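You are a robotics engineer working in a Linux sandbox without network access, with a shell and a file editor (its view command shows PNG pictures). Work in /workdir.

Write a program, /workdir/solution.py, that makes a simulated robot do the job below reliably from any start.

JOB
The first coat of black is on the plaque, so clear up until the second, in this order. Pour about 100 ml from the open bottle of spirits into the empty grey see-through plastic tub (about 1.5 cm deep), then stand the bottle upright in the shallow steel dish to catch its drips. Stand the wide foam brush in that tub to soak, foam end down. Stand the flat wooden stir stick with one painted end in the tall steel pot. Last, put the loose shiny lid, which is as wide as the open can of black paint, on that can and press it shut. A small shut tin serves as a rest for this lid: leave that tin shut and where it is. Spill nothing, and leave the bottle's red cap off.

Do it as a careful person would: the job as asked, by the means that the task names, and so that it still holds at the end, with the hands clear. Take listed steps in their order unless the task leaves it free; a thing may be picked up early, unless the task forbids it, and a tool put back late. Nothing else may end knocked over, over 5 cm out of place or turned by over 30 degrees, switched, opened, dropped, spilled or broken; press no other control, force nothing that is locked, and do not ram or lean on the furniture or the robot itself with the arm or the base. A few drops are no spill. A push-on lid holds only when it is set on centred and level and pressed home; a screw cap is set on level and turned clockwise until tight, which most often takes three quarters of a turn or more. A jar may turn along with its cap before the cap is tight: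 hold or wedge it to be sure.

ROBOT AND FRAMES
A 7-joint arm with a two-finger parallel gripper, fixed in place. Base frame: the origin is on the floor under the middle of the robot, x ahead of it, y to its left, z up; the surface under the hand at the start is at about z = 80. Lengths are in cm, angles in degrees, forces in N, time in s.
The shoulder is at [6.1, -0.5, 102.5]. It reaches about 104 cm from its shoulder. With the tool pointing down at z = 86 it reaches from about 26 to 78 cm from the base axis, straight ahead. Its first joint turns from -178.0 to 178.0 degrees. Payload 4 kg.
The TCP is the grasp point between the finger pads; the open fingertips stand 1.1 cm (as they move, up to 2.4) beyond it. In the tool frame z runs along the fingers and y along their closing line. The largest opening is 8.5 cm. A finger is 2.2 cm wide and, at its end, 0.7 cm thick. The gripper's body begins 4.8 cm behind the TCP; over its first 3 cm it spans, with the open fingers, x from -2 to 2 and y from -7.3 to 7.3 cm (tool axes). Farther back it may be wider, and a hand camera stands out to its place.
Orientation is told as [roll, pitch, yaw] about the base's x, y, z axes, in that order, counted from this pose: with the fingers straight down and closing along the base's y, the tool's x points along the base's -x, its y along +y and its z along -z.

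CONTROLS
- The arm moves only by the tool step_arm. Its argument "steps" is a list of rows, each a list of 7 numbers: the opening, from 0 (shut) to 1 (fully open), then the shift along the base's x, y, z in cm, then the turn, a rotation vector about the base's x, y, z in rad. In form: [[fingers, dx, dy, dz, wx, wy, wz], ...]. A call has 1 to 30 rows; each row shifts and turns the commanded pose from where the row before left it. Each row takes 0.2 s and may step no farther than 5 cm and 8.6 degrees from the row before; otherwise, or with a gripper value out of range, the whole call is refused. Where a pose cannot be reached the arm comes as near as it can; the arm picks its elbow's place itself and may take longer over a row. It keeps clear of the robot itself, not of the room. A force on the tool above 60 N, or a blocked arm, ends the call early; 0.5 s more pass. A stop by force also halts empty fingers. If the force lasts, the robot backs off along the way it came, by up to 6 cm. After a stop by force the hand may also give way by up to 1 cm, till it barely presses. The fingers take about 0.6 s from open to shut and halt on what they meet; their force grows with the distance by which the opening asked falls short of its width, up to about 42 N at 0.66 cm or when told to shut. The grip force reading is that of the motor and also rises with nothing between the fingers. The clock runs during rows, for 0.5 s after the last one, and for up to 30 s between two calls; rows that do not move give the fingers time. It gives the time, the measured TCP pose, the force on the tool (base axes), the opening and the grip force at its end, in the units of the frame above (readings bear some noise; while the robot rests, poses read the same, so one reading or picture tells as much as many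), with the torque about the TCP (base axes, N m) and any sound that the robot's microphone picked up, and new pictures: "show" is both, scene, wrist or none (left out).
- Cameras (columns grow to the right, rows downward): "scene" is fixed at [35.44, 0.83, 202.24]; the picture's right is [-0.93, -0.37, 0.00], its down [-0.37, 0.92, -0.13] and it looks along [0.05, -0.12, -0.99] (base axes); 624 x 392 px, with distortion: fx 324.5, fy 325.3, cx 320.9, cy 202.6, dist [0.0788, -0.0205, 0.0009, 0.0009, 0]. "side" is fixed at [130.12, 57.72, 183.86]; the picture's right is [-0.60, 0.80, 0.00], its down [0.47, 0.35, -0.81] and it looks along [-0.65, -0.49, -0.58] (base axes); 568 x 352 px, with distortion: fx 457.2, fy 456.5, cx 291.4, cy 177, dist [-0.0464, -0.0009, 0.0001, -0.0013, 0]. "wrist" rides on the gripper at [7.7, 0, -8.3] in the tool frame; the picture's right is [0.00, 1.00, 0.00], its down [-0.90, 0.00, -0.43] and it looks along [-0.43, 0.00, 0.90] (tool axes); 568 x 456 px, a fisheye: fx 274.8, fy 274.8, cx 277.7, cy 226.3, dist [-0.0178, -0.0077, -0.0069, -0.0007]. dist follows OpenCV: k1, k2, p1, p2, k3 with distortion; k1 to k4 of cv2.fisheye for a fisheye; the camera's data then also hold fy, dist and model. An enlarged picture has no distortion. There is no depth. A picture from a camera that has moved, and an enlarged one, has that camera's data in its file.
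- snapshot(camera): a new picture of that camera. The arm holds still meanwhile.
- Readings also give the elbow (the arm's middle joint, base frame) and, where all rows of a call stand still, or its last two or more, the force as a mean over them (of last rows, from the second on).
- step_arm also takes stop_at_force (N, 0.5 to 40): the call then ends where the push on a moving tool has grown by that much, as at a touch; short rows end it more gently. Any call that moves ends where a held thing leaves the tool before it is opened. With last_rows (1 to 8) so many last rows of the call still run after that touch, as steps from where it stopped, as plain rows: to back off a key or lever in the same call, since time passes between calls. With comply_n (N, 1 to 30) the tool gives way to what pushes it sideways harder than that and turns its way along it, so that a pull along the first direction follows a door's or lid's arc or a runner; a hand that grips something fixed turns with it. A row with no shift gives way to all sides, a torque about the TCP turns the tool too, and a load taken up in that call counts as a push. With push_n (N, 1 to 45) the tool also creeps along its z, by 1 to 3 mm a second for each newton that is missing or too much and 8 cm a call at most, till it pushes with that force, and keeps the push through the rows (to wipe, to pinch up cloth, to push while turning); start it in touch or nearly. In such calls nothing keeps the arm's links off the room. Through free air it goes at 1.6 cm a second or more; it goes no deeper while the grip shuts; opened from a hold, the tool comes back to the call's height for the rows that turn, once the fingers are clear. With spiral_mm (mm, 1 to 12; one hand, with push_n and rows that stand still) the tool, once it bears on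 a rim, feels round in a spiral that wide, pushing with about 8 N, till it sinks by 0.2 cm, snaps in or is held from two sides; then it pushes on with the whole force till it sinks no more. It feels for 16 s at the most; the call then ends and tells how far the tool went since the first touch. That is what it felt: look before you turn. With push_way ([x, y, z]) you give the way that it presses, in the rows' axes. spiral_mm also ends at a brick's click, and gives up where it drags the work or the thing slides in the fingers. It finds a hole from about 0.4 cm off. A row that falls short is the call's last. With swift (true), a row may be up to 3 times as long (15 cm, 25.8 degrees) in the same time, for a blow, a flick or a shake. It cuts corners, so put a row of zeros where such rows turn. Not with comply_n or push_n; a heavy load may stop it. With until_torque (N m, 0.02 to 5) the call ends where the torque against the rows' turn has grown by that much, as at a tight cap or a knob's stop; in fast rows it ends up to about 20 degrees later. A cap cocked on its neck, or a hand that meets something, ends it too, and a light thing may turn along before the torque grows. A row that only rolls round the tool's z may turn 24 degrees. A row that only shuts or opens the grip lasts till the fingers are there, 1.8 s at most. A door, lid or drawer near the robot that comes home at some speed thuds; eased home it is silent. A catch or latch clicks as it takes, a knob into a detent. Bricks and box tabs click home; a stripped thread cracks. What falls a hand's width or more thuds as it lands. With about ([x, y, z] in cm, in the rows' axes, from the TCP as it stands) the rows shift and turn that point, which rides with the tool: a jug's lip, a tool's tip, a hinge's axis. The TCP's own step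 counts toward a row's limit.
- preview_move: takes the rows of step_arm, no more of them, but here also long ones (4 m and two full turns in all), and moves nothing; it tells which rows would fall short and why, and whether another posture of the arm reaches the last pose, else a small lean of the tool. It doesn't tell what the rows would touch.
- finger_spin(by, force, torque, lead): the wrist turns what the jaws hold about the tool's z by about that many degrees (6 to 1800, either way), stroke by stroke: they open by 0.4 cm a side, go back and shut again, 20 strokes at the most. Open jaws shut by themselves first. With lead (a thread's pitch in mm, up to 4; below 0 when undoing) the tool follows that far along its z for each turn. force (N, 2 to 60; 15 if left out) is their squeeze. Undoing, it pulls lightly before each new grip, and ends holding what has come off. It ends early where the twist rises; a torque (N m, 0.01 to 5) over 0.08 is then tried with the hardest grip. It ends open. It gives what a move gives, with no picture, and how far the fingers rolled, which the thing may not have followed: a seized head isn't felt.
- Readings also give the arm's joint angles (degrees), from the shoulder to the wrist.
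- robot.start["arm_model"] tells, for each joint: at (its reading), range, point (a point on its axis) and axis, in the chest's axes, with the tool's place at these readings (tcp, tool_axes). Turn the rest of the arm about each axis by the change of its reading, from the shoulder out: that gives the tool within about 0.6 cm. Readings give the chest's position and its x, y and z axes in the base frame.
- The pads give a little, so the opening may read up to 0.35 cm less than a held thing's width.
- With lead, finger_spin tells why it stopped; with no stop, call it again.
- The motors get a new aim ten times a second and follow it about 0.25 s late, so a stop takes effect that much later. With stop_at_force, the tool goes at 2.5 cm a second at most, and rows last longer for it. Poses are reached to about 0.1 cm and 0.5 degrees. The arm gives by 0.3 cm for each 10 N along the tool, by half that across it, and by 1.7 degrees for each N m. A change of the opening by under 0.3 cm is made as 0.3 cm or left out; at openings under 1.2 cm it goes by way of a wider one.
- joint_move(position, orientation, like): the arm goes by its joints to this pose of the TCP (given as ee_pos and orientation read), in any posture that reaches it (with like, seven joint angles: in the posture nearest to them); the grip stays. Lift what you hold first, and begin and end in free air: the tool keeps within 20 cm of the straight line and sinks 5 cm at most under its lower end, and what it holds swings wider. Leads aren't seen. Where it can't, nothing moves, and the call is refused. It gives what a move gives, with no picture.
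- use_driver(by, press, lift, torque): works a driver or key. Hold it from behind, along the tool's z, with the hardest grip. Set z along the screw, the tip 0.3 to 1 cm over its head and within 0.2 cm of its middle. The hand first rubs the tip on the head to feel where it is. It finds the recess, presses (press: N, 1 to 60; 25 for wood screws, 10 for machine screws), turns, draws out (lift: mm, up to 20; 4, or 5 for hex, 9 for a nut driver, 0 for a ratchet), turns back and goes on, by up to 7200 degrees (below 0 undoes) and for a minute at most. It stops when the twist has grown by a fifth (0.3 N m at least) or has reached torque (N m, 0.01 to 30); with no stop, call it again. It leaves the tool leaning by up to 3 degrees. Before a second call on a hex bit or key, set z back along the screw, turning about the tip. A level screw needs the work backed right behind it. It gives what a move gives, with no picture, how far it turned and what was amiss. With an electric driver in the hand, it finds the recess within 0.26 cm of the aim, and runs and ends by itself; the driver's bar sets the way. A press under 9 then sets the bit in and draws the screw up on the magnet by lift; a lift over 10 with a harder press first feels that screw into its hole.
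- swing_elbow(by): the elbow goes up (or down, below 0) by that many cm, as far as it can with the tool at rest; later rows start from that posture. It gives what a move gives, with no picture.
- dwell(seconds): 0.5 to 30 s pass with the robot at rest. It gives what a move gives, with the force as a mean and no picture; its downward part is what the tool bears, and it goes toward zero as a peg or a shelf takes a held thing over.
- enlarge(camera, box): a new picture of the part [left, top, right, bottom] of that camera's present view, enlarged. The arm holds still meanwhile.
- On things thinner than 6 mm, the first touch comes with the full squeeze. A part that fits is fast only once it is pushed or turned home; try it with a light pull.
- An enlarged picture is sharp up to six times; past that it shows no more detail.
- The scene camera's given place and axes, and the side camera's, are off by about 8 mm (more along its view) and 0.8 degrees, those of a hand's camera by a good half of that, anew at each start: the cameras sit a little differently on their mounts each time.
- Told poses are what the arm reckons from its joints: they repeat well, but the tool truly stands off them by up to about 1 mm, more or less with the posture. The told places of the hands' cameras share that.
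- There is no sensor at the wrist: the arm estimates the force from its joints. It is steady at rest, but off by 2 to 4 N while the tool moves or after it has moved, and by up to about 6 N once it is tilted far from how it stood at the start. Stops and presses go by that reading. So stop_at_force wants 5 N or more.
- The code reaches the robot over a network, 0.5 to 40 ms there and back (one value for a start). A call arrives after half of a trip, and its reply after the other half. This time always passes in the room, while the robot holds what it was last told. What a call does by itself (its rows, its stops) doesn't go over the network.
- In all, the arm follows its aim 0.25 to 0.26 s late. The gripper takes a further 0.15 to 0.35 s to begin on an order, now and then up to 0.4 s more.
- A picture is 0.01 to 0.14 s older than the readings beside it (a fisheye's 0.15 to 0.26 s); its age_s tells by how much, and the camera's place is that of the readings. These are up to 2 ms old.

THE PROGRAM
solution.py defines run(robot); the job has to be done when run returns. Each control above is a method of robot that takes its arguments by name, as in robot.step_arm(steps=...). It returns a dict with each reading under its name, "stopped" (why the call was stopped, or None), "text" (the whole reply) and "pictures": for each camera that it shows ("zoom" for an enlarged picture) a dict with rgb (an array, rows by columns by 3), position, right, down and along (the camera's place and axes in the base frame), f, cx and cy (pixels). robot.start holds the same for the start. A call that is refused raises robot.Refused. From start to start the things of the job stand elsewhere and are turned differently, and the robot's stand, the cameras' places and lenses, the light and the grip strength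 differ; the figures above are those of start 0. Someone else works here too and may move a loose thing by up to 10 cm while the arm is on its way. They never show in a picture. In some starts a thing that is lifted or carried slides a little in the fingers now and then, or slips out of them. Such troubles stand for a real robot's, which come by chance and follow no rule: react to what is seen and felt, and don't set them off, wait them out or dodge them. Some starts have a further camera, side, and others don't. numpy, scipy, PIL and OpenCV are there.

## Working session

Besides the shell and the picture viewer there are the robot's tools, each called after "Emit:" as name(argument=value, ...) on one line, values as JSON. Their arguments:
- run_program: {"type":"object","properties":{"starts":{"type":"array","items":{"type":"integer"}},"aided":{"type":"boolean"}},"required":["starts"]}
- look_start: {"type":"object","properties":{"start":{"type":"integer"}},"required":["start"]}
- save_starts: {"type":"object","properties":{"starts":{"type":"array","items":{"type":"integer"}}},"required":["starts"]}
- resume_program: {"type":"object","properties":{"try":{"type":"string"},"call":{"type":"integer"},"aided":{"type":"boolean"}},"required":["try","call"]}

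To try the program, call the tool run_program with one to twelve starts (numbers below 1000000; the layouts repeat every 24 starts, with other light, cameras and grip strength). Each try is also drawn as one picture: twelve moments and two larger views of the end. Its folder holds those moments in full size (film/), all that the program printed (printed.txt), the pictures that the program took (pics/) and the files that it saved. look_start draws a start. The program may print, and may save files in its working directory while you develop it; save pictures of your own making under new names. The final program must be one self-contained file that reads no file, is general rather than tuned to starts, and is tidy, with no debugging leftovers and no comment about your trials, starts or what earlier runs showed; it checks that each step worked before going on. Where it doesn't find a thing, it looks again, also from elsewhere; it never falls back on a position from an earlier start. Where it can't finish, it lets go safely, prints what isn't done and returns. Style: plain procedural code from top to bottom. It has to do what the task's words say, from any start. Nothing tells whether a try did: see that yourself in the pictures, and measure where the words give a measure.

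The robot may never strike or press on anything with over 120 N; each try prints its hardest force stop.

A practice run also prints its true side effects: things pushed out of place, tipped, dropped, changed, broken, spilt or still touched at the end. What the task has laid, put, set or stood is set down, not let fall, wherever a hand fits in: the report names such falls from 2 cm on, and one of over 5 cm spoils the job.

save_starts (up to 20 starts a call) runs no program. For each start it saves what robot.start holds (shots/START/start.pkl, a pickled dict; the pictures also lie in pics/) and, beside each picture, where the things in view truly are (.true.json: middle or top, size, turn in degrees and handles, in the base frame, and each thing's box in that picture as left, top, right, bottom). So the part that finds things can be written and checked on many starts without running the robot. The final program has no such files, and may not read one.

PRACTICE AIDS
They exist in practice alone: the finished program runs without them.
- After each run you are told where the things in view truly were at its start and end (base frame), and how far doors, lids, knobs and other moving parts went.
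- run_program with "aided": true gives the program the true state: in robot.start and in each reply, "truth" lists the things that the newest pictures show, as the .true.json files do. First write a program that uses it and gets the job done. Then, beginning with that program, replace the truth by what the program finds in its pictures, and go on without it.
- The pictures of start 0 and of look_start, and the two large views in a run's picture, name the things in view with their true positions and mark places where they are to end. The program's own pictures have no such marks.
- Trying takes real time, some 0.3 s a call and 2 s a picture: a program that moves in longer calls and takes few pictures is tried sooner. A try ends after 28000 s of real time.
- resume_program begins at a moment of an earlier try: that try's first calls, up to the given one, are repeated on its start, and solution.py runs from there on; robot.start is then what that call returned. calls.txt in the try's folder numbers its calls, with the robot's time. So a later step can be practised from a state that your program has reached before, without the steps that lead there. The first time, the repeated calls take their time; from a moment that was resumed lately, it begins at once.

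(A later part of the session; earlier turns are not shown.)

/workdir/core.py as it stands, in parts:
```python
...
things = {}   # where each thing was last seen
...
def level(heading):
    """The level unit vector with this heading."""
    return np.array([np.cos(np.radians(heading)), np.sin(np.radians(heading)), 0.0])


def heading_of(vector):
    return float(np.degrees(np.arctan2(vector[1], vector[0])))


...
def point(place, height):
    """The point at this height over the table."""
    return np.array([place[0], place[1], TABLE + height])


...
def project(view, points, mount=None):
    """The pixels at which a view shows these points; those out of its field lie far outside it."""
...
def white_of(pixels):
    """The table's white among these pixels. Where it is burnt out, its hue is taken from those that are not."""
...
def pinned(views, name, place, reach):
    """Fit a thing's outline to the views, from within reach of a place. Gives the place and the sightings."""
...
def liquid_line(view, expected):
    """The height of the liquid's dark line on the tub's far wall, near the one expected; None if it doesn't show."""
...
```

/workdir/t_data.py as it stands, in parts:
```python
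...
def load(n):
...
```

Emit:
run_program(starts=[213,214,215,216,218,219,220,221,222,223,224,284])

```text
start 213: the program ran to its end; ended at 604 s after 360 calls; force stops 0; side effects: none; picture: runs/049_start213/film.png
truly, at the start (base frame, cm): spirits bottle middle [65.1, 36.6, 92.1], turned 43.0 degrees; rinsing tub middle [61.1, 16.7, 84.7], turned 79.0 degrees; dish top [38.6, 38.2, 80.4], turned -133.0 degrees; wide foam brush middle [59.3, -6.9, 80.8], turned 60.0 degrees; stir stick middle [51.0, 18.0, 80.2], turned -90.0 degrees; brush pot middle [37.8, -45.9, 85.2], turned 32.0 degrees; black enamel can middle [81.7, 11.6, 85.4], turned 47.0 degrees; steel parts dish middle [38.6, 38.2, 82.0], turned -133.0 degrees; black enamel can lid middle [43.0, -5.0, 87.9], turned -90.0 degrees
truly, at the end (base frame, cm): spirits bottle middle [38.6, 38.1, 92.5], turned 154.0 degrees; rinsing tub middle [61.1, 16.7, 84.7], turned 79.0 degrees; wide foam brush middle [62.8, 20.9, 90.4], turned -112.0 degrees; stir stick middle [42.5, -44.8, 93.1], turned -166.0 degrees; brush pot middle [37.8, -45.9, 85.2], turned 32.0 degrees; black enamel can middle [81.8, 11.6, 85.4], turned 47.0 degrees; black enamel can lid middle [81.8, 11.6, 90.8], turned -83.0 degrees; wide foam brush head middle [61.0, 16.6, 83.4]; paint can key middle [105.0, 9.8, 80.3], turned -90.0 degrees; dust rag middle [85.2, 43.3, 80.3], its own corners [[70.9, 56.0, 80.3], [72.3, 30.0, 80.4], [98.6, 31.2, 80.3], [97.1, 57.1, 80.4]], 100% lying open
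truly, parts that move: left table drawer slides from 0 (shut) to 320 (open) mm: 0 at the start, 0 to 0 on the way, 0 at the end; turntable tray turns from 0 (shut) to 360 (open) degrees: -0 at the start, -0 to -0 on the way, -0 at the end
Trying to stand the stick in the pot: a move ended early (stopped in row 4: the held thing left the tool; the commanded pose is now the measured one).
All done.

start 214: the program ran to its end; ended at 466 s after 297 calls; force stops 0; side effects: none; picture: runs/049_start214/film.png
truly, at the start (base frame, cm): spirits bottle middle [75.0, -7.9, 92.1], turned 49.0 degrees; rinsing tub middle [60.5, -24.0, 84.7], turned -9.0 degrees; dish top [62.2, 16.0, 80.4], turned -18.0 degrees; wide foam brush middle [51.5, -44.7, 80.8], turned -79.0 degrees; stir stick middle [56.3, -15.0, 80.2], turned 48.0 degrees; brush pot middle [0.7, -41.6, 85.2], turned -115.0 degrees; black enamel can middle [69.9, -53.2, 85.4], turned -99.0 degrees; black enamel can lid middle [26.9, -26.9, 87.9], turned -135.0 degrees; small enamel tin middle [26.9, -26.9, 83.5], turned -135.0 degrees; turntable tray middle [13.8, -68.8, 85.1], turned to -0.0 degrees (shut 0.0, open 360.0); painting turntable middle [13.8, -68.8, 81.9], turned -135.0 degrees
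truly, at the end (base frame, cm): spirits bottle middle [62.3, 15.9, 92.5], turned 55.0 degrees; rinsing tub middle [60.5, -24.0, 84.7], turned -9.0 degrees; dish top [62.2, 16.0, 80.4], turned -18.0 degrees; wide foam brush middle [63.6, -21.1, 89.8], turned -138.0 degrees; stir stick middle [4.1, -45.0, 93.2], turned 134.0 degrees; brush pot middle [0.7, -41.6, 85.2], turned -115.0 degrees; black enamel can middle [69.9, -53.2, 85.4], turned -99.0 degrees; black enamel can lid middle [69.9, -53.2, 90.8], turned -68.0 degrees; paint can key middle [81.2, -60.2, 80.3], turned -135.0 degrees; wide foam brush head middle [59.8, -24.6, 83.3]; desk fan vanes middle [112.5, -50.6, 106.5], turned to 0.0 degrees (shut 0.0, open 180.0)
truly, parts that move: turntable tray turns from 0 (shut) to 360 (open) degrees: -0 at the start, -0 to -0 on the way, -0 at the end; desk fan vanes turns from 0 (shut) to 180 (open) degrees: 0 at the start, 0 to 0 on the way, 0 at the end; desk fan speed dial turns from 0 (shut) to 120 (open) degrees: 0 at the start, 0 to 0 on the way, 0 at the end
All done.

start 215: the program ran to its end; ended at 730 s after 440 calls; force stops 0; side effects: none; picture: runs/049_start215/film.png
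truly, at the start (base frame, cm): spirits bottle middle [69.4, -16.0, 92.1], turned -23.0 degrees; rinsing tub middle [49.8, -34.9, 84.7], turned 124.0 degrees; dish top [58.3, 8.0, 80.4], turned 126.0 degrees; wide foam brush middle [31.9, -47.7, 80.8], turned 17.0 degrees; stir stick middle [44.7, -26.2, 80.2], turned 36.0 degrees; brush pot middle [9.3, -52.1, 85.2], turned 118.0 degrees; black enamel can middle [60.3, -47.0, 85.4], turned 120.0 degrees; black enamel can lid middle [19.8, -33.9, 87.9], turned -135.0 degrees; small enamel tin middle [19.8, -33.9, 83.5], turned -135.0 degrees; wide foam brush head middle [39.9, -45.2, 81.1]
truly, at the end (base frame, cm): spirits bottle middle [58.3, 8.1, 92.5], turned -21.0 degrees; rinsing tub middle [49.8, -34.9, 84.7], turned 124.0 degrees; dish top [58.3, 8.0, 80.4], turned 126.0 degrees; wide foam brush middle [50.5, -30.8, 91.0], turned -99.0 degrees; stir stick middle [4.6, -53.3, 93.1], turned 15.0 degrees; brush pot middle [9.3, -52.1, 85.2], turned 118.0 degrees; black enamel can middle [60.4, -47.0, 85.4], turned 120.0 degrees; black enamel can lid middle [60.4, -47.0, 90.8], turned -134.0 degrees; wide foam brush head middle [49.9, -34.5, 83.6]; paint can key middle [74.1, -67.3, 80.3], turned -135.0 degrees; dust rag middle [83.8, -29.5, 80.3], its own corners [[82.7, -10.5, 80.3], [65.3, -29.9, 80.4], [84.7, -47.6, 80.3], [102.0, -28.3, 80.4]], 100% lying open
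truly, parts that move: desk fan vanes turns from 0 (shut) to 180 (open) degrees: 0 at the start, 0 to 0 on the way, 0 at the end; turntable tray turns from 0 (shut) to 360 (open) degrees: -0 at the start, -0 to -0 on the way, -0 at the end; desk fan speed dial turns from 0 (shut) to 120 (open) degrees: 0 at the start, 0 to 0 on the way, 0 at the end
Trying to stand the stick in the pot: a move ended early (stopped in row 6: the held thing left the tool; the commanded pose is now the measured one).
Trying to stand the stick in the pot: the fingers missed the stick.
All done.

start 216: the program ran to its end; ended at 491 s after 303 calls; force stops 0; side effects: none; picture: runs/049_start216/film.png
truly, at the start (base frame, cm): spirits bottle middle [59.1, 28.1, 92.1], turned -37.0 degrees; rinsing tub middle [55.2, 4.0, 84.7], turned 128.0 degrees; dish top [30.5, 14.7, 80.4], turned -19.0 degrees; wide foam brush middle [61.3, -28.2, 80.8], turned -114.0 degrees; stir stick middle [46.0, -2.0, 80.2], turned -90.0 degrees; brush pot middle [27.5, -49.2, 85.2], turned -129.0 degrees; black enamel can middle [80.4, -13.8, 85.4], turned -111.0 degrees; black enamel can lid middle [38.0, -25.0, 87.9], turned -90.0 degrees; small enamel tin middle [38.0, -25.0, 83.5], turned -90.0 degrees; steel parts dish middle [30.5, 14.7, 82.0], turned -19.0 degrees; wide foam brush head middle [57.9, -35.8, 81.1]
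truly, at the end (base frame, cm): spirits bottle middle [30.5, 14.8, 92.5], turned -64.0 degrees; rinsing tub middle [55.2, 4.0, 84.7], turned 128.0 degrees; wide foam brush middle [56.2, 8.2, 89.9], turned -103.0 degrees; stir stick middle [32.3, -49.0, 93.1], turned -177.0 degrees; brush pot middle [27.5, -49.2, 85.2], turned -129.0 degrees; black enamel can middle [80.7, -13.8, 85.4], turned -111.0 degrees; black enamel can lid middle [80.7, -13.8, 90.8], turned -103.0 degrees; paint can key middle [100.0, -10.2, 80.3], turned -90.0 degrees; wide foam brush head middle [55.1, 3.2, 83.3]
truly, parts that move: desk fan vanes turns from 0 (shut) to 180 (open) degrees: 0 at the start, 0 to 0 on the way, 0 at the end; turntable tray turns from 0 (shut) to 360 (open) degrees: -0 at the start, -0 to -0 on the way, -0 at the end
All done.

start 218: the program ran to its end; ended at 476 s after 302 calls; force stops 0; side effects: none; picture: runs/049_start218/film.png
truly, at the start (base frame, cm): spirits bottle middle [60.4, 52.6, 92.1], turned 118.0 degrees; rinsing tub middle [64.1, 17.1, 84.7], turned -16.0 degrees; dish top [33.5, 36.2, 80.4], turned -177.0 degrees; wide foam brush middle [53.0, -0.4, 80.8], turned 57.0 degrees; stir stick middle [48.0, 28.6, 80.2], turned 79.0 degrees; brush pot middle [31.8, -12.4, 85.2], turned -108.0 degrees; black enamel can middle [85.1, 6.7, 85.4], turned -48.0 degrees; steel parts dish middle [33.5, 36.2, 82.0], turned -177.0 degrees; black enamel can lid middle [38.0, 5.0, 87.9], turned -90.0 degrees; small enamel tin middle [38.0, 5.0, 83.5], turned -90.0 degrees
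truly, at the end (base frame, cm): spirits bottle middle [33.4, 36.0, 92.5], turned -158.0 degrees; rinsing tub middle [64.1, 17.1, 84.7], turned -16.0 degrees; wide foam brush middle [62.8, 19.7, 92.1], turned -62.0 degrees; stir stick middle [32.3, -17.2, 93.1], turned 96.0 degrees; brush pot middle [31.8, -12.4, 85.2], turned -108.0 degrees; black enamel can middle [85.2, 6.7, 85.4], turned -48.0 degrees; black enamel can lid middle [85.2, 6.7, 90.8], turned -38.0 degrees; wide foam brush head middle [63.6, 18.1, 83.9]; paint can key middle [100.0, 19.8, 80.3], turned -90.0 degrees; half-painted plaque middle [78.7, -31.0, 82.8], turned -68.0 degrees; scrap pine board middle [79.9, -30.1, 80.9], turned -68.0 degrees
truly, parts that move: turntable tray turns from 0 (shut) to 360 (open) degrees: -0 at the start, -0 to -0 on the way, -0 at the end
All done.

start 219: the program ran to its end; ended at 477 s after 299 calls; force stops 0; side effects: none; picture: runs/049_start219/film.png
truly, at the start (base frame, cm): spirits bottle middle [67.9, -15.7, 92.1], turned -141.0 degrees; rinsing tub middle [61.2, -27.3, 84.7], turned 145.0 degrees; dish top [49.8, 3.4, 80.4], turned -31.0 degrees; wide foam brush middle [42.7, -41.5, 80.8], turned 4.0 degrees; stir stick middle [52.3, -19.8, 80.2], turned -135.0 degrees; brush pot middle [7.8, -33.9, 85.2], turned -28.0 degrees; black enamel can middle [63.3, -55.6, 85.4], turned -50.0 degrees; black enamel can lid middle [30.4, -30.4, 87.9], turned -135.0 degrees; small enamel tin middle [30.4, -30.4, 83.5], turned -135.0 degrees; turntable tray middle [17.3, -72.3, 85.1], turned to -0.0 degrees (shut 0.0, open 360.0)
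truly, at the end (base frame, cm): spirits bottle middle [49.8, 3.3, 92.5], turned -123.0 degrees; rinsing tub middle [61.2, -27.3, 84.7], turned 145.0 degrees; wide foam brush middle [61.5, -31.9, 90.5], turned 93.0 degrees; stir stick middle [12.1, -36.1, 93.1], turned 154.0 degrees; brush pot middle [7.8, -33.9, 85.2], turned -28.0 degrees; black enamel can middle [63.4, -55.8, 85.4], turned -50.0 degrees; black enamel can lid middle [63.4, -55.8, 90.8], turned -82.0 degrees; paint can key middle [84.7, -63.8, 80.3], turned -135.0 degrees; wide foam brush head middle [61.2, -27.4, 83.5]; lid middle [30.4, -30.4, 87.3], turned -135.0 degrees
truly, parts that move: turntable tray turns from 0 (shut) to 360 (open) degrees: -0 at the start, -0 to -0 on the way, -0 at the end; left table drawer slides from 0 (shut) to 320 (open) mm: 0 at the start, 0 to 0 on the way, 0 at the end; middle table drawer slides from 0 (shut) to 320 (open) mm: 0 at the start, 0 to 0 on the way, 0 at the end
All done.

start 220: the program ran to its end; ended at 517 s after 317 calls; force stops 0; side effects: none; picture: runs/049_start220/film.png
truly, at the start (base frame, cm): spirits bottle middle [77.7, -8.4, 92.1], turned 46.0 degrees; rinsing tub middle [60.3, -27.4, 84.7], turned 48.0 degrees; dish top [52.5, 12.8, 80.4], turned 60.0 degrees; wide foam brush middle [42.3, -36.1, 80.8], turned 22.0 degrees; stir stick middle [53.7, -10.6, 80.2], turned -136.0 degrees; brush pot middle [1.3, -39.6, 85.2], turned -170.0 degrees; black enamel can middle [58.7, -48.1, 85.4], turned -13.0 degrees; black enamel can lid middle [26.9, -26.9, 87.9], turned -135.0 degrees; small enamel tin middle [26.9, -26.9, 83.5], turned -135.0 degrees; wide foam brush head middle [50.1, -33.0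, 81.1]; steel parts dish middle [52.5, 12.8, 82.0], turned 60.0 degrees
truly, at the end (base frame, cm): spirits bottle middle [52.5, 12.9, 92.5], turned 52.0 degrees; rinsing tub middle [60.3, -27.4, 84.7], turned 48.0 degrees; dish top [52.5, 12.8, 80.4], turned 60.0 degrees; wide foam brush middle [60.1, -30.7, 91.9], turned 88.0 degrees; stir stick middle [5.0, -42.8, 93.1], turned 140.0 degrees; brush pot middle [1.3, -39.6, 85.2], turned -170.0 degrees; black enamel can middle [58.9, -48.2, 85.4], turned -12.0 degrees; black enamel can lid middle [58.9, -48.2, 90.8], turned -165.0 degrees; wide foam brush head middle [60.2, -28.3, 83.9]; paint can key middle [81.2, -60.2, 80.3], turned -135.0 degrees; lid middle [26.9, -26.9, 87.3], turned -135.0 degrees; small enamel tin middle [26.9, -26.9, 83.5], turned -135.0 degrees
truly, parts that move: left table drawer slides from 0 (shut) to 320 (open) mm: 0 at the start, 0 to 0 on the way, 0 at the end; turntable tray turns from 0 (shut) to 360 (open) degrees: -0 at the start, -0 to -0 on the way, -0 at the end
All done.

start 221: the program ran to its end; ended at 480 s after 296 calls; force stops 0; side effects: none; picture: runs/049_start221/film.png
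truly, at the start (base frame, cm): spirits bottle middle [60.5, -26.8, 92.1], turned 147.0 degrees; rinsing tub middle [50.1, -35.1, 84.7], turned -95.0 degrees; dish top [53.0, 14.2, 80.4], turned -121.0 degrees; wide foam brush middle [25.0, -44.6, 80.8], turned -166.0 degrees; stir stick middle [45.3, -19.8, 80.2], turned -135.0 degrees; brush pot middle [4.6, -49.1, 85.2], turned -72.0 degrees; black enamel can middle [57.4, -63.3, 85.4], turned 53.0 degrees; black enamel can lid middle [23.3, -30.4, 87.9], turned -135.0 degrees; small enamel tin middle [23.3, -30.4, 83.5], turned -135.0 degrees; wide foam brush head middle [16.9, -46.6, 81.1]
truly, at the end (base frame, cm): spirits bottle middle [53.2, 14.2, 92.5], turned -155.0 degrees; rinsing tub middle [50.1, -35.1, 84.7], turned -95.0 degrees; dish top [53.0, 14.2, 80.4], turned -121.0 degrees; wide foam brush middle [53.7, -32.8, 89.8], turned -147.0 degrees; stir stick middle [8.8, -51.4, 93.2], turned 151.0 degrees; brush pot middle [4.6, -49.1, 85.2], turned -72.0 degrees; black enamel can middle [57.5, -63.5, 85.4], turned 53.0 degrees; black enamel can lid middle [57.5, -63.5, 90.8], turned -166.0 degrees; paint can key middle [77.7, -63.7, 80.3], turned -135.0 degrees; wide foam brush head middle [49.4, -35.6, 83.3]; half-painted plaque middle [26.7, -84.6, 82.8], turned -113.0 degrees; scrap pine board middle [28.2, -84.8, 80.9], turned -113.0 degrees
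truly, parts that move: desk fan speed dial turns from 0 (shut) to 120 (open) degrees: 0 at the start, 0 to 0 on the way, 0 at the end; turntable tray turns from 0 (shut) to 360 (open) degrees: -0 at the start, -0 to -0 on the way, -0 at the end; left table drawer slides from 0 (shut) to 320 (open) mm: 0 at the start, 0 to 0 on the way, 0 at the end
All done.

start 222: the program ran to its end; ended at 482 s after 299 calls; force stops 0; side effects: none; picture: runs/049_start222/film.png
truly, at the start (base frame, cm): spirits bottle middle [57.6, -25.4, 92.1], turned 134.0 degrees; rinsing tub middle [46.9, -31.3, 84.7], turned -20.0 degrees; dish top [57.6, 2.8, 80.4], turned 49.0 degrees; wide foam brush middle [23.0, -53.4, 80.8], turned 29.0 degrees; stir stick middle [33.1, -32.0, 80.2], turned 140.0 degrees; brush pot middle [5.2, -43.4, 85.2], turned 22.0 degrees; black enamel can middle [59.7, -63.6, 85.4], turned -64.0 degrees; black enamel can lid middle [19.8, -33.9, 87.9], turned -135.0 degrees; small enamel tin middle [19.8, -33.9, 83.5], turned -135.0 degrees; wide foam brush head middle [30.3, -49.4, 81.1]
truly, at the end (base frame, cm): spirits bottle middle [57.6, 2.7, 92.5], turned -166.0 degrees; rinsing tub middle [46.9, -31.3, 84.7], turned -20.0 degrees; dish top [57.6, 2.8, 80.4], turned 49.0 degrees; wide foam brush middle [50.5, -29.1, 89.8], turned -149.0 degrees; stir stick middle [0.6, -44.8, 93.1], turned 16.0 degrees; brush pot middle [5.2, -43.4, 85.2], turned 22.0 degrees; black enamel can middle [59.8, -63.7, 85.4], turned -64.0 degrees; black enamel can lid middle [59.8, -63.7, 90.8], turned -61.0 degrees; paint can key middle [74.1, -67.3, 80.3], turned -135.0 degrees; wide foam brush head middle [46.1, -31.8, 83.2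]
truly, parts that move: desk fan vanes turns from 0 (shut) to 180 (open) degrees: 0 at the start, 0 to 0 on the way, 0 at the end; turntable tray turns from 0 (shut) to 360 (open) degrees: -0 at the start, -0 to -0 on the way, -0 at the end; desk fan speed dial turns from 0 (shut) to 120 (open) degrees: 0 at the start, 0 to 0 on the way, 0 at the end
All done.

start 223: the program ran to its end; ended at 486 s after 344 calls; force stops 0; side effects: none; picture: runs/049_start223/film.png
truly, at the start (base frame, cm): spirits bottle middle [64.8, -13.0, 92.1], turned 39.0 degrees; rinsing tub middle [56.9, -26.7, 84.7], turned -76.0 degrees; dish top [47.7, 6.4, 80.4], turned 97.0 degrees; wide foam brush middle [20.7, -53.0, 80.8], turned -168.0 degrees; stir stick middle [41.2, -25.7, 80.2], turned -134.0 degrees; brush pot middle [4.7, -31.5, 85.2], turned -72.0 degrees; black enamel can middle [49.4, -53.8, 85.4], turned -122.0 degrees; steel parts dish middle [47.7, 6.4, 82.0], turned 97.0 degrees; lid middle [70.7, 0.0, 81.1], turned -135.0 degrees; black enamel can lid middle [23.3, -30.4, 87.9], turned -135.0 degrees; small enamel tin middle [23.3, -30.4, 83.5], turned -135.0 degrees
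truly, at the end (base frame, cm): spirits bottle middle [47.7, 6.4, 92.5], turned 46.0 degrees; rinsing tub middle [56.9, -26.7, 84.7], turned -76.0 degrees; dish top [47.7, 6.4, 80.4], turned 97.0 degrees; wide foam brush middle [61.1, -24.5, 90.6], turned -153.0 degrees; stir stick middle [0.4, -33.7, 93.1], turned 27.0 degrees; brush pot middle [4.6, -31.5, 85.2], turned -72.0 degrees; black enamel can middle [49.5, -53.9, 85.4], turned -122.0 degrees; black enamel can lid middle [49.5, -53.9, 90.8], turned -71.0 degrees; wide foam brush head middle [57.1, -26.5, 83.5]; paint can key middle [77.7, -63.8, 80.3], turned -135.0 degrees; lid middle [23.3, -30.4, 87.3], turned -135.0 degrees; small enamel tin middle [23.3, -30.4, 83.5], turned -135.0 degrees; half-painted plaque middle [26.7, -84.6, 82.8], turned -113.0 degrees; scrap pine board middle [28.2, -84.8, 80.9], turned -113.0 degrees
truly, parts that move: turntable tray turns from 0 (shut) to 360 (open) degrees: 0 at the start, 0 to 0 on the way, 0 at the end; middle table drawer slides from 0 (shut) to 320 (open) mm: 0 at the start, 0 to 0 on the way, 0 at the end
All done.

start 224: the program ran to its end; ended at 484 s after 304 calls; force stops 0; side effects: none; picture: runs/049_start224/film.png
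truly, at the start (base frame, cm): spirits bottle middle [69.0, -12.0, 92.1], turned -135.0 degrees; rinsing tub middle [58.3, -25.1, 84.7], turned 16.0 degrees; dish top [49.6, 12.7, 80.4], turned -158.0 degrees; wide foam brush middle [36.8, -40.6, 80.8], turned -163.0 degrees; stir stick middle [48.8, -16.3, 80.2], turned -135.0 degrees; brush pot middle [9.3, -33.9, 85.2], turned -19.0 degrees; black enamel can middle [71.8, -51.4, 85.4], turned 1.0 degrees; black enamel can lid middle [26.9, -26.9, 87.9], turned -135.0 degrees; small enamel tin middle [26.9, -26.9, 83.5], turned -135.0 degrees; wide foam brush head middle [28.8, -43.1, 81.1]
truly, at the end (base frame, cm): spirits bottle middle [49.5, 12.7, 92.5], turned -122.0 degrees; rinsing tub middle [58.3, -25.1, 84.7], turned 16.0 degrees; dish top [49.6, 12.7, 80.4], turned -158.0 degrees; wide foam brush middle [62.2, -23.4, 89.9], turned -156.0 degrees; stir stick middle [13.5, -36.1, 93.2], turned 152.0 degrees; brush pot middle [9.3, -33.9, 85.2], turned -19.0 degrees; black enamel can middle [72.0, -51.6, 85.4], turned 1.0 degrees; black enamel can lid middle [72.0, -51.6, 90.8], turned -76.0 degrees; paint can key middle [81.2, -60.2, 80.3], turned -135.0 degrees; wide foam brush head middle [57.6, -25.4, 83.3]; desk fan vanes middle [112.5, -50.6, 106.5], turned to 0.0 degrees (shut 0.0, open 180.0); dust rag middle [90.9, -22.5, 80.3], its own corners [[89.7, -3.4, 80.3], [72.4, -22.8, 80.4], [91.8, -40.6, 80.3], [109.1, -21.2, 80.4]], 100% lying open; desk fan speed dial middle [109.8, -51.5, 84.7], turned to 0.0 degrees (shut 0.0, open 120.0)
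truly, parts that move: desk fan speed dial turns from 0 (shut) to 120 (open) degrees: 0 at the start, 0 to 0 on the way, 0 at the end; left table drawer slides from 0 (shut) to 320 (open) mm: 0 at the start, 0 to 0 on the way, 0 at the end; middle table drawer slides from 0 (shut) to 320 (open) mm: 0 at the start, 0 to 0 on the way, 0 at the end; turntable tray turns from 0 (shut) to 360 (open) degrees: -0 at the start, -0 to -0 on the way, -0 at the end; desk fan vanes turns from 0 (shut) to 180 (open) degrees: 0 at the start, 0 to 0 on the way, 0 at the end
All done.

start 284: the program ran to its end; ended at 494 s after 296 calls; force stops 0; side effects: none; picture: runs/049_start284/film.png
truly, at the start (base frame, cm): spirits bottle middle [62.3, 20.6, 92.1], turned 177.0 degrees; rinsing tub middle [61.6, 1.1, 84.7], turned 0.0 degrees; dish top [33.9, 33.9, 80.4], turned 135.0 degrees; wide foam brush middle [56.1, -24.8, 81.8], turned -41.0 degrees; stir stick middle [52.8, 22.3, 80.2], turned 88.0 degrees; brush pot middle [30.9, -40.2, 85.2], turned 109.0 degrees; black enamel can middle [75.7, -1.9, 85.4], turned 87.0 degrees; steel parts dish middle [33.9, 33.9, 82.0], turned 135.0 degrees; lid middle [50.0, 45.0, 81.1], turned -90.0 degrees; black enamel can lid middle [38.0, -10.0, 87.9], turned -90.0 degrees; small enamel tin middle [38.0, -10.0, 83.5], turned -90.0 degrees
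truly, at the end (base frame, cm): spirits bottle middle [33.9, 34.1, 92.5], turned -61.0 degrees; rinsing tub middle [61.6, 1.1, 84.7], turned 0.0 degrees; wide foam brush middle [64.2, 4.4, 89.8], turned -128.0 degrees; stir stick middle [28.3, -44.3, 93.1], turned 58.0 degrees; brush pot middle [30.9, -40.2, 85.2], turned 109.0 degrees; black enamel can middle [75.8, -1.9, 85.4], turned 87.0 degrees; black enamel can lid middle [75.8, -1.9, 90.8], turned -84.0 degrees; wide foam brush head middle [61.1, 0.4, 83.2]; paint can key middle [100.0, 4.8, 80.3], turned -90.0 degrees; lid middle [38.0, -10.0, 87.3], turned -90.0 degrees
truly, parts that move: turntable tray turns from 0 (shut) to 360 (open) degrees: 0.1 at the start, 0.1 to 0.1 on the way, 0.1 at the end
All done.
```

```bash
cd /workdir && ls runs/049_start213 runs/049_start213/pics | head -150 | tr '\n' ' '; echo; grep -l "zoom" t_*.py; cat src/c_1cam.py | head -70
```

```text
runs/049_start213: calls.txt film film.png pics printed.txt solution.py  runs/049_start213/pics: 000_scene.json 000_scene.png 000_side.json 000_side.png 000_wrist.json 000_wrist.png 005_wrist.json 005_wrist.png 008_wrist.json 008_wrist.png 012_wrist.json 012_wrist.png 015_wrist.json 015_wrist.png 019_wrist.json 019_wrist.png 021_scene.json 021_scene.png 022_side.json 022_side.png 025_wrist.json 025_wrist.png 026_scene.json 026_scene.png 027_side.json 027_side.png 037_wrist.json 037_wrist.png 038_scene.json 038_scene.png 039_side.json 039_side.png 043_wrist.json 043_wrist.png 044_scene.json 044_scene.png 045_side.json 045_side.png 051_wrist.json 051_wrist.png 052_scene.json 052_scene.png 053_side.json 053_side.png 056_wrist.json 056_wrist.png 057_scene.json 057_scene.png 058_side.json 058_side.png 065_wrist.json 065_wrist.png 069_wrist.json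 069_wrist.png 070_scene.json 070_scene.png 071_side.json 071_side.png 075_wrist.json 075_wrist.png 076_scene.json 076_scene.png 077_side.json 077_side.png 084_wrist.json 084_wrist.png 090_wrist.json 090_wrist.png 097_wrist.json 097_wrist.png 104_wrist.json 104_wrist.png 110_wrist.json 110_wrist.png 117_wrist.json 117_wrist.png 124_wrist.json 124_wrist.png 136_wrist.json 136_wrist.png 140_wrist.json 140_wrist.png 141_scene.json 141_scene.png 142_side.json 142_side.png 143_zoom.json 143_zoom.png 148_wrist.json 148_wrist.png 149_scene.json 149_scene.png 150_side.json 150_side.png 155_wrist.json 155_wrist.png 156_scene.json 156_scene.png 157_side.json 157_side.png 164_wrist.json 164_wrist.png 165_scene.json 165_scene.png 166_side.json 166_side.png 169_wrist.json 169_wrist.png 170_scene.json 170_scene.png 171_side.json 171_side.png 181_wrist.json 181_wrist.png 182_scene.json 182_scene.png 183_side.json 183_side.png 186_wrist.json 186_wrist.png 187_scene.json 187_scene.png 188_side.json 188_side.png 194_wrist.json 194_wrist.png 199_wrist.json 199_wrist.png 200_scene.json 200_scene.png 201_side.json 201_side.png 202_zoom.json 202_zoom.png 203_zoom.json 203_zoom.png 206_wrist.json 206_wrist.png 207_scene.json 207_scene.png 208_side.json 
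t_level.py


# ---------------------------------------------------------------- cameras

# How each camera truly sits on its mount: a shift (cm) and a turn (rad) in its own axes.
mounts = {camera: np.zeros(6) for camera in ("wrist", "scene", "side")}
WRIST_CAMERA = np.array([7.7, 0.0, -8.3])
CORNERS = np.array([(x, y, z) for x in (-1, 1) for y in (-1, 1) for z in (-1, 1)], float)
BALL = 1.1 * np.vstack([CORNERS / np.sqrt(3), np.eye(3), -np.eye(3)])


def project(view, points, mount=None):
    """The pixels at which a view shows these points; those out of its field lie far outside it."""
    mount = mounts[view["camera"]] if mount is None else mount
    local = ((points - view["position"]) @ view["axes"].T - mount[:3]) @ cv2.Rodrigues(mount[3:])[0]
    x, y, z = np.moveaxis(local, -1, 0)
    k, aside = view.get("dist"), np.hypot(x, y) + 1e-9
    angle = np.arctan2(aside, z)
    if view.get("model") == "fisheye":
        scale = angle * np.polyval([*k[::-1], 1.0], angle ** 2) / aside
        x, y = x * scale, y * scale
    else:
        x, y = x / np.maximum(z, 1e-3), y / np.maximum(z, 1e-3)
        if k is not None:
            r2 = np.minimum(x * x + y * y, 2.0)
            scale = np.polyval([k[4], k[1], k[0], 1.0], r2)
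            x, y = (x * scale + 2 * k[2] * x * y + k[3] * (r2 + 2 * x * x),
                    y * scale + 2 * k[3] * x * y + k[2] * (r2 + 2 * y * y))
    pixels = np.stack([view["cx"] + view["f"] * x, view["cy"] + view.get("fy", view["f"]) * y], -1)
    return np.where((angle < 1.45)[..., None], pixels.clip(-5e3, 5e3), -1e4)


def finger_reach(gap):
    """How far the fingertips stand beyond the TCP at this gap."""
    return 2.4 - 5.7 + np.sqrt(5.7 ** 2 - (min(gap, 8.5) / 2 - 0.63) ** 2)


def robot_parts(camera):
    """Sets of points whose hulls cover the parts of the robot that this camera may have in view."""
    tcp, tool = arm["pose"]
    if camera == "wrist":
        half, tip = arm["reply"]["finger_gap"] / 2, finger_reach(arm["reply"]["finger_gap"])
        boxes = [[(0, 0, -9.0, 2.4, 4.2, 2.7)]]
        for side in (-1, 1):
            knuckle = (0, side * (half + 1.8), tip - 5.7, 1.9, 1.5, 0.9)
            boxes += [[(0, side * (half + 0.55), tip - 2.2, 1.3, 0.75, 2.4)],
                      [(0, side * (half + 1.0), tip - 3.6, 1.3, 1.2, 0.9), knuckle],
                      [knuckle, (0, side * 3.8, -8.5, 2.0, 3.0, 0.9)]]
        return [tcp + np.vstack([CORNERS * box[3:] + box[:3] for box in part]) @ tool.T for part in boxes]
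    points = chain(arm["joints"][None])[2][0]
    links = [(points[1], points[3], 6.0), (points[3], points[5], 5.5), (points[5], tcp - 8 * tool[:, 2], 5.0),
             (tcp + tool @ [0, -4, -3], tcp + tool @ [0, 4, -3], 2.8),
             (tcp + tool @ [7, 0, -10], tcp + tool @ [4, 0, -16], 3.5)]
    links += [(point((x, y), 10), np.array([x, y, min(top, 170.0)]), radius) for x, y, radius, top in STAND]
    return [np.vstack([end + BALL * radius for end in ends]) for *ends, radius in links]


def masked(view, parts):
    """The view without what these sets of points cover."""
    clear = view["clear"].copy()
    for part in parts:
        pixels = project(view, part)
        pixels = pixels[pixels[:, 0] > -1e4].astype(np.int32)
        if len(pixels) > 2:
            cv2.fillConvexPoly(clear, cv2.convexHull(pixels), 0.0)
    return dict(view, clear=clear)


def palest(pixels, share):
    """The usual colour of the palest share of these pixels."""
```

View /workdir/runs/049_start215/film.png

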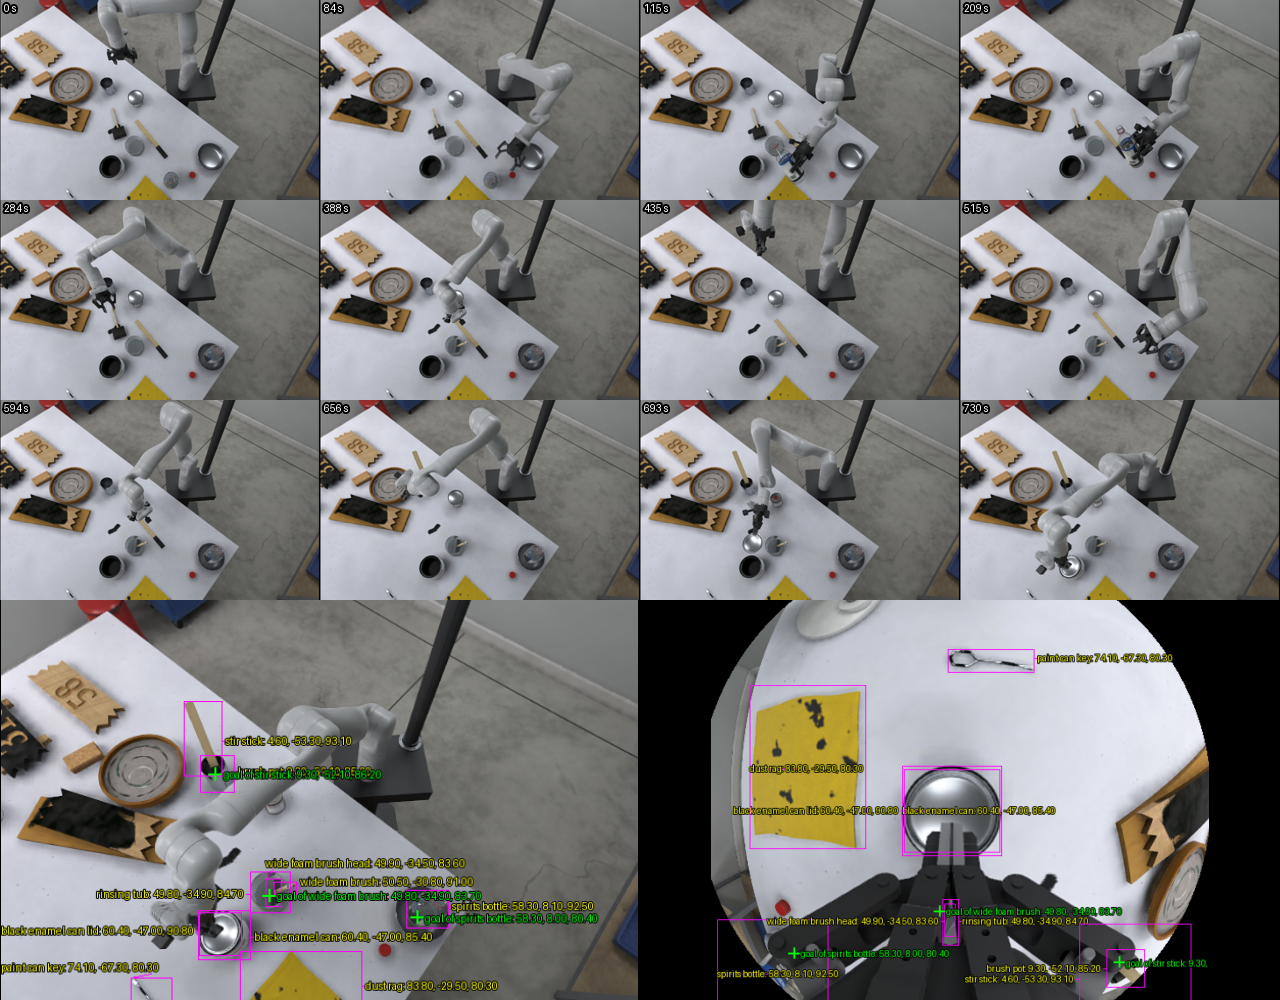

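```bash
cd /workdir && sed -n 70,115p src/c_1cam.py; cat src/c_2round.py | sed -n 1,93p; grep -n "def pinned" -A14 src/c_3find.py; cat runs/049_start213/pics/143_zoom.json; sed -n 135,146p runs/049_start213/calls.txt | cut -c1-200
```

```text
    """The usual colour of the palest share of these pixels."""
    return np.median(pixels[pixels.min(1) >= np.quantile(pixels.min(1), 1 - share)], 0)


def white_of(pixels):
    """The table's white among these pixels. Where it is burnt out, its hue is taken from those that are not."""
    white = palest(pixels, 0.2)
    if white.max() < 248:
        return white
    hue = palest(pixels[pixels.max(1) < 245], 0.03)
    return hue * (white / hue).max()


def as_view(picture, camera, white=None):
    """A picture with its colours as shares of the table's white, and a mask of where the room shows."""
    rgb = np.asarray(picture["rgb"], np.float32)
    view = dict(picture, camera=camera, position=np.array(picture["position"], float),
                axes=np.array([picture[key] for key in ("right", "down", "along")], float),
                clear=np.ones(rgb.shape[:2], np.float32))
    if camera == "wrist":
        view["position"] = arm["pose"][0] + arm["pose"][1] @ WRIST_CAMERA
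    if view.get("model") == "fisheye":
        rows, columns = np.indices(rgb.shape[:2])
        view["clear"][np.hypot(columns - view["cx"], rows - view["cy"]) > view["f"]] = 0
    view = masked(view, robot_parts(camera))
    white = white_of(rgb[view["clear"] > 0]) if white is None else white
    colour, burnt = rgb / white, between(rgb, 238, 248)
    return dict(view, white=white, colour=colour + burnt * (colour.max(2, keepdims=True) - colour))


def sampled(view, points):
    """The colours that a view shows at a grid of points, and whether it shows each of them."""
    pixels = project(view, points).astype(np.float32)
    return (cv2.remap(view["colour"], pixels, None, cv2.INTER_CUBIC, borderMode=cv2.BORDER_REPLICATE).clip(0),
            cv2.remap(view["clear"], pixels, None, cv2.INTER_LINEAR) > 0.99)


def plane(middle, half, step, height):
    """A square grid of points at a height over the table; x grows with the column, y with the row."""
    offsets = step * np.arange(-round(half / step), round(half / step) + 1)
    return point(middle, height) + np.stack([*np.meshgrid(offsets, offsets), 0 * np.outer(offsets, offsets)], -1)


def ring(place, radius, height, count=72):
    angles = np.linspace(0, 2 * np.pi, count, endpoint=False)
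    return point(place, height) + radius * np.stack([np.cos(angles), np.sin(angles), 0 * angles], -1)


# ---------------------------------------------------------------- seeing round things

# The circles (radius, height, side) that each shows: all round (0), on the near side (1) or the far one (-1).
CIRCLES = {"turntable": [(13.15, 7.2, 0), (12.15, 7.5, 0)],
           "dish": [(7.4, 4.03, 0)],
           "bottle": [(3.78, 13.75, 0), (3.72, 1.75, 1), (1.7, 21.65, 0), (1.33, 24.1, 0)],
           "can": [(5.42, 10.8, -1), (5.35, 8.9, 1), (4.22, 10.8, 0)],
           "pot": [(3.87, 10.5, 0), (3.9, 0.0, 1)],
           "tub": [(4.97, 9.45, 0), (4.95, 0.2, 1)],
           "lid": [(5.1, 8.13, 0), (4.5, 8.15, 0)],
           "cap": [(1.72, 2.1, 0)]}
WALLS = {"bottle": (3.78, 2.0, 13.7), "can": (5.35, 0.5, 10.8), "pot": (3.88, 0.0, 10.5), "tub": (4.95, 0.5, 9.4)}


def edge_field(colour, shown, blur, power):
    """For each pixel the edge's strength, as a vector at twice the angle of its normal."""
    soft = cv2.GaussianBlur(np.sqrt(colour + 0.02), (0, 0), blur)
    slopes = (cv2.Sobel(soft, cv2.CV_32F, 1, 0) + 1j * cv2.Sobel(soft, cv2.CV_32F, 0, 1)) * (blur / 3.2)
    field = (slopes ** 2).mean(2) / ((np.abs(slopes) ** 2).mean(2) + 0.03 ** 2) ** power
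    field *= cv2.erode(shown.astype(np.uint8), np.ones((5, 5), np.uint8))
    return np.dstack([field.real, field.imag]).astype(np.float32)


def stencil(starts, ends, half):
    """A template for edge_field, made from short strokes given in pixels about its middle."""
    strokes = (ends - starts) @ [1, 1j]
    values = -strokes ** 2 / (np.abs(strokes) + 1e-9)
    columns, rows = (np.rint((starts + ends) / 2).astype(int) + half).clip(0, 2 * half).T
    template = np.zeros((2 * half + 1, 2 * half + 1, 2), np.float32)
    np.add.at(template, (rows, columns), np.column_stack([values.real, values.imag]))
    return template / float(np.abs(values).sum())


def outline(circles, wall, place, eye):
    """Short strokes (their starts and ends) along the edges that a round thing shows to an eye."""
    lines = []
    for radius, height, side in circles:
        points = ring(place, radius, height, int(radius * 80))
        facing = ((points - point(place, height)) * (eye - points)).sum(1)
        lines.append(np.stack([points, np.roll(points, 1, 0)])[:, side * facing >= 0])
    if wall and apart(eye, place) > wall[0] + 1:
        spread = np.degrees(np.arccos(wall[0] / apart(eye, place)))
        for side in (-1, 1):
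            foot = point(place, 0) + wall[0] * level(heading_of(eye[:2] - place) + side * spread)
            points = foot + np.outer(np.arange(wall[1], wall[2], 0.08), UP)
            lines.append(np.stack([points[:-1], points[1:]]))
    return np.concatenate(lines, 1)


def eye_of(view):
    return view["position"] + mounts[view["camera"]][:3] @ view["axes"]


def peak_of(scores):
    """The column and row of the highest score, between pixels; None if it lies on the border."""
    row, column = np.unravel_index(scores.argmax(), scores.shape)
    if not (0 < row < scores.shape[0] - 1 and 0 < column < scores.shape[1] - 1):
        return None
    triples = np.array([scores[row, column - 1:column + 2], scores[row - 1:row + 2, column]])
    return np.array([column, row]) + 0.5 * (triples @ [-1, 0, 1]) / (triples @ [-1, 2, -1] + 1e-12)


def sighting(view, name, place, reach, circles=None):
    """Slide a thing's outline over a view, within reach of its place. Gives the best fit, or None."""
    eye, step = eye_of(view), 0.07
    height = (circles or CIRCLES[name])[0][1]
    middle = point(place, height)
    ahead, distance = unit(middle - eye), np.linalg.norm(middle - eye)
    across = unit(np.cross(ahead, view["axes"][1]))
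    sides = np.array([across, np.cross(ahead, across)])
    strokes = outline(circles or CIRCLES[name], None if circles else WALLS.get(name), place, eye) - eye
    if (strokes @ ahead).min() < 0.3 * distance or ahead @ view["axes"][2] < 0.3 or ahead[2] > -0.33:
        return None
    strokes = strokes @ sides.T * (distance / step / (strokes @ ahead))[..., None]
    half, slide = int(np.abs(strokes).max()) + 1, int(reach / step) + 1
    offsets = step * np.arange(-half - slide, half + slide + 1)
    colour, shown = sampled(view, middle + np.stack(np.meshgrid(offsets, offsets), -1) @ sides)
    template = stencil(*strokes, half)
    share = float((np.linalg.norm(template, axis=2) * shown[slide:-slide, slide:-slide]).sum())
    if share < 0.5:
        return None
    grain = distance / view["f"]
    field = edge_field(colour, shown, max(1.2, 0.4 * grain / step), 0.75)
    scores = cv2.matchTemplate(field, template, cv2.TM_CCORR)
    peak = peak_of(scores)
    if peak is None:
        return None
    return {"view": {key: value for key, value in view.items() if key not in ("rgb", "colour", "clear")},
            "name": name, "height": height, "score": float(scores.max()) / share, "share": share, "grain": grain,
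            "pixel": project(view, middle + (peak - slide) * step @ sides),
            "doubt": np.hypot(0.3, 0.05 / grain) / share}
104:def pinned(views, name, place, reach):
105-    """Fit a thing's outline to the views, from within reach of a place. Gives the place and the sightings."""
106-    sights = []
107-    for reach in (reach, 0.6):
108-        sights = [sighting(view, name, place, reach) for view in views]
109-        sights = [sight for sight in sights if sight and sight["score"] > 0.6 * CLEAR[name]]
110-        if not sights:
111-            break
112-        place = place_from(sights, place)
113-    return place, sights
114-
115-
116-def evidence(sights):
117-    """How surely these sightings show the thing: above 1 is sure."""
118-    total = sum(sight["score"] / CLEAR[sight["name"]] * sight["share"] for sight in sights)
{"position": [42.46, 28.81, 111.63], "right": [-0.0975, -0.793, -0.6013], "down": [-0.5855, 0.5343, -0.6097], "along": [0.8048, 0.2927, -0.5164], "f": 479.6, "cx": -287.5, "cy": 332.1, "age_s": 0.203}135 185.4 s snapshot
136 185.5 s snapshot
137 185.6 s snapshot
138 189.2 s step_arm
139 191.0 s step_arm
140 192.7 s step_arm
141 194.8 s step_arm
142 195.8 s dwell
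143 195.8 s snapshot
144 195.9 s snapshot
145 196.0 s snapshot
146 216.8 s dwell
```

```bash
cd /workdir && cat > depth.py <<'EOF'
"""usage: depth.py out.png run:x,y ...  - measures the liquid line in the wrist zooms of clean runs"""
import sys, glob, json, numpy as np, cv2
from PIL import Image
import core as S
tiles=[]
for arg in sys.argv[2:]:
    d,xy=arg.split(':'); S.things['tub']=np.array([float(v) for v in xy.split(',')])
    res=[]
    for j in sorted(glob.glob(f'runs/{d}/pics/*_zoom.json')):
        p=json.load(open(j))
        if p['position'][2]>150: continue
        rgb=np.array(Image.open(j[:-5]+'.png').convert('RGB')).astype(np.float32)
        view=dict(p,camera='wrist',position=np.array(p['position']),axes=np.array([p[k] for k in('right','down','along')]),clear=np.ones(rgb.shape[:2],np.float32))
        white=S.white_of(rgb.reshape(-1,3)); view['colour']=rgb/white
        place,sights=S.pinned([view],'tub',S.things['tub'],1.5)
        old=S.things['tub']; S.things['tub']=place
        h=S.liquid_line(view,1.9); S.things['tub']=old
        res.append(h)
        im=rgb.astype(np.uint8).copy()
        eye=view['position']
        for hh,col in ((S.LINE_OF_NONE+100/72,(0,255,0)),):
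            for a in (-50,-46,46,50):
                q=S.project(view,S.point(place,hh)+4.8*S.level(S.heading_of(place-eye[:2])+a))
                cv2.circle(im,tuple(int(v) for v in q),2,col,-1)
        im=cv2.resize(im,(320,int(320*im.shape[0]/im.shape[1])))[:320]
        t=np.zeros((320,320,3),np.uint8); t[:len(im)]=im
        cv2.putText(t,f"{d[-6:]} {h and round(h,2)}",(4,16),0,0.5,(255,0,0),1)
        last=t
    tiles.append(last)
    print(d,[h and (round(h,2),round((h-S.LINE_OF_NONE)*72)) for h in res])
while len(tiles)%4: tiles.append(np.zeros_like(tiles[0]))
Image.fromarray(np.vstack([np.hstack(tiles[i:i+4]) for i in range(0,len(tiles),4)])).save(sys.argv[1])
EOF
python depth.py /tmp/d049.png 049_start213:61.1,16.7 049_start214:60.5,-24 049_start215:49.8,-34.9 049_start216:55.2,4 049_start218:64.1,17.1 049_start219:61.2,-27.3 049_start220:60.3,-27.4 049_start221:50.1,-35.1 049_start222:46.9,-31.3 049_start223:56.9,-26.7 049_start224:58.3,-25.1 049_start284:61.6,1.1
```

```text
049_start213 [None]
049_start214 [(2.29, 130)]
049_start215 [(1.55, 76), (1.85, 98)]
049_start216 [(1.76, 91)]
049_start218 [(1.74, 90)]
049_start219 [(1.82, 95)]
049_start220 [(1.73, 89)]
049_start221 [(1.89, 101)]
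049_start222 [(1.79, 94)]
049_start223 [(1.59, 79), (1.96, 106)]
049_start224 [(1.77, 92)]
049_start284 [(1.72, 88)]
```

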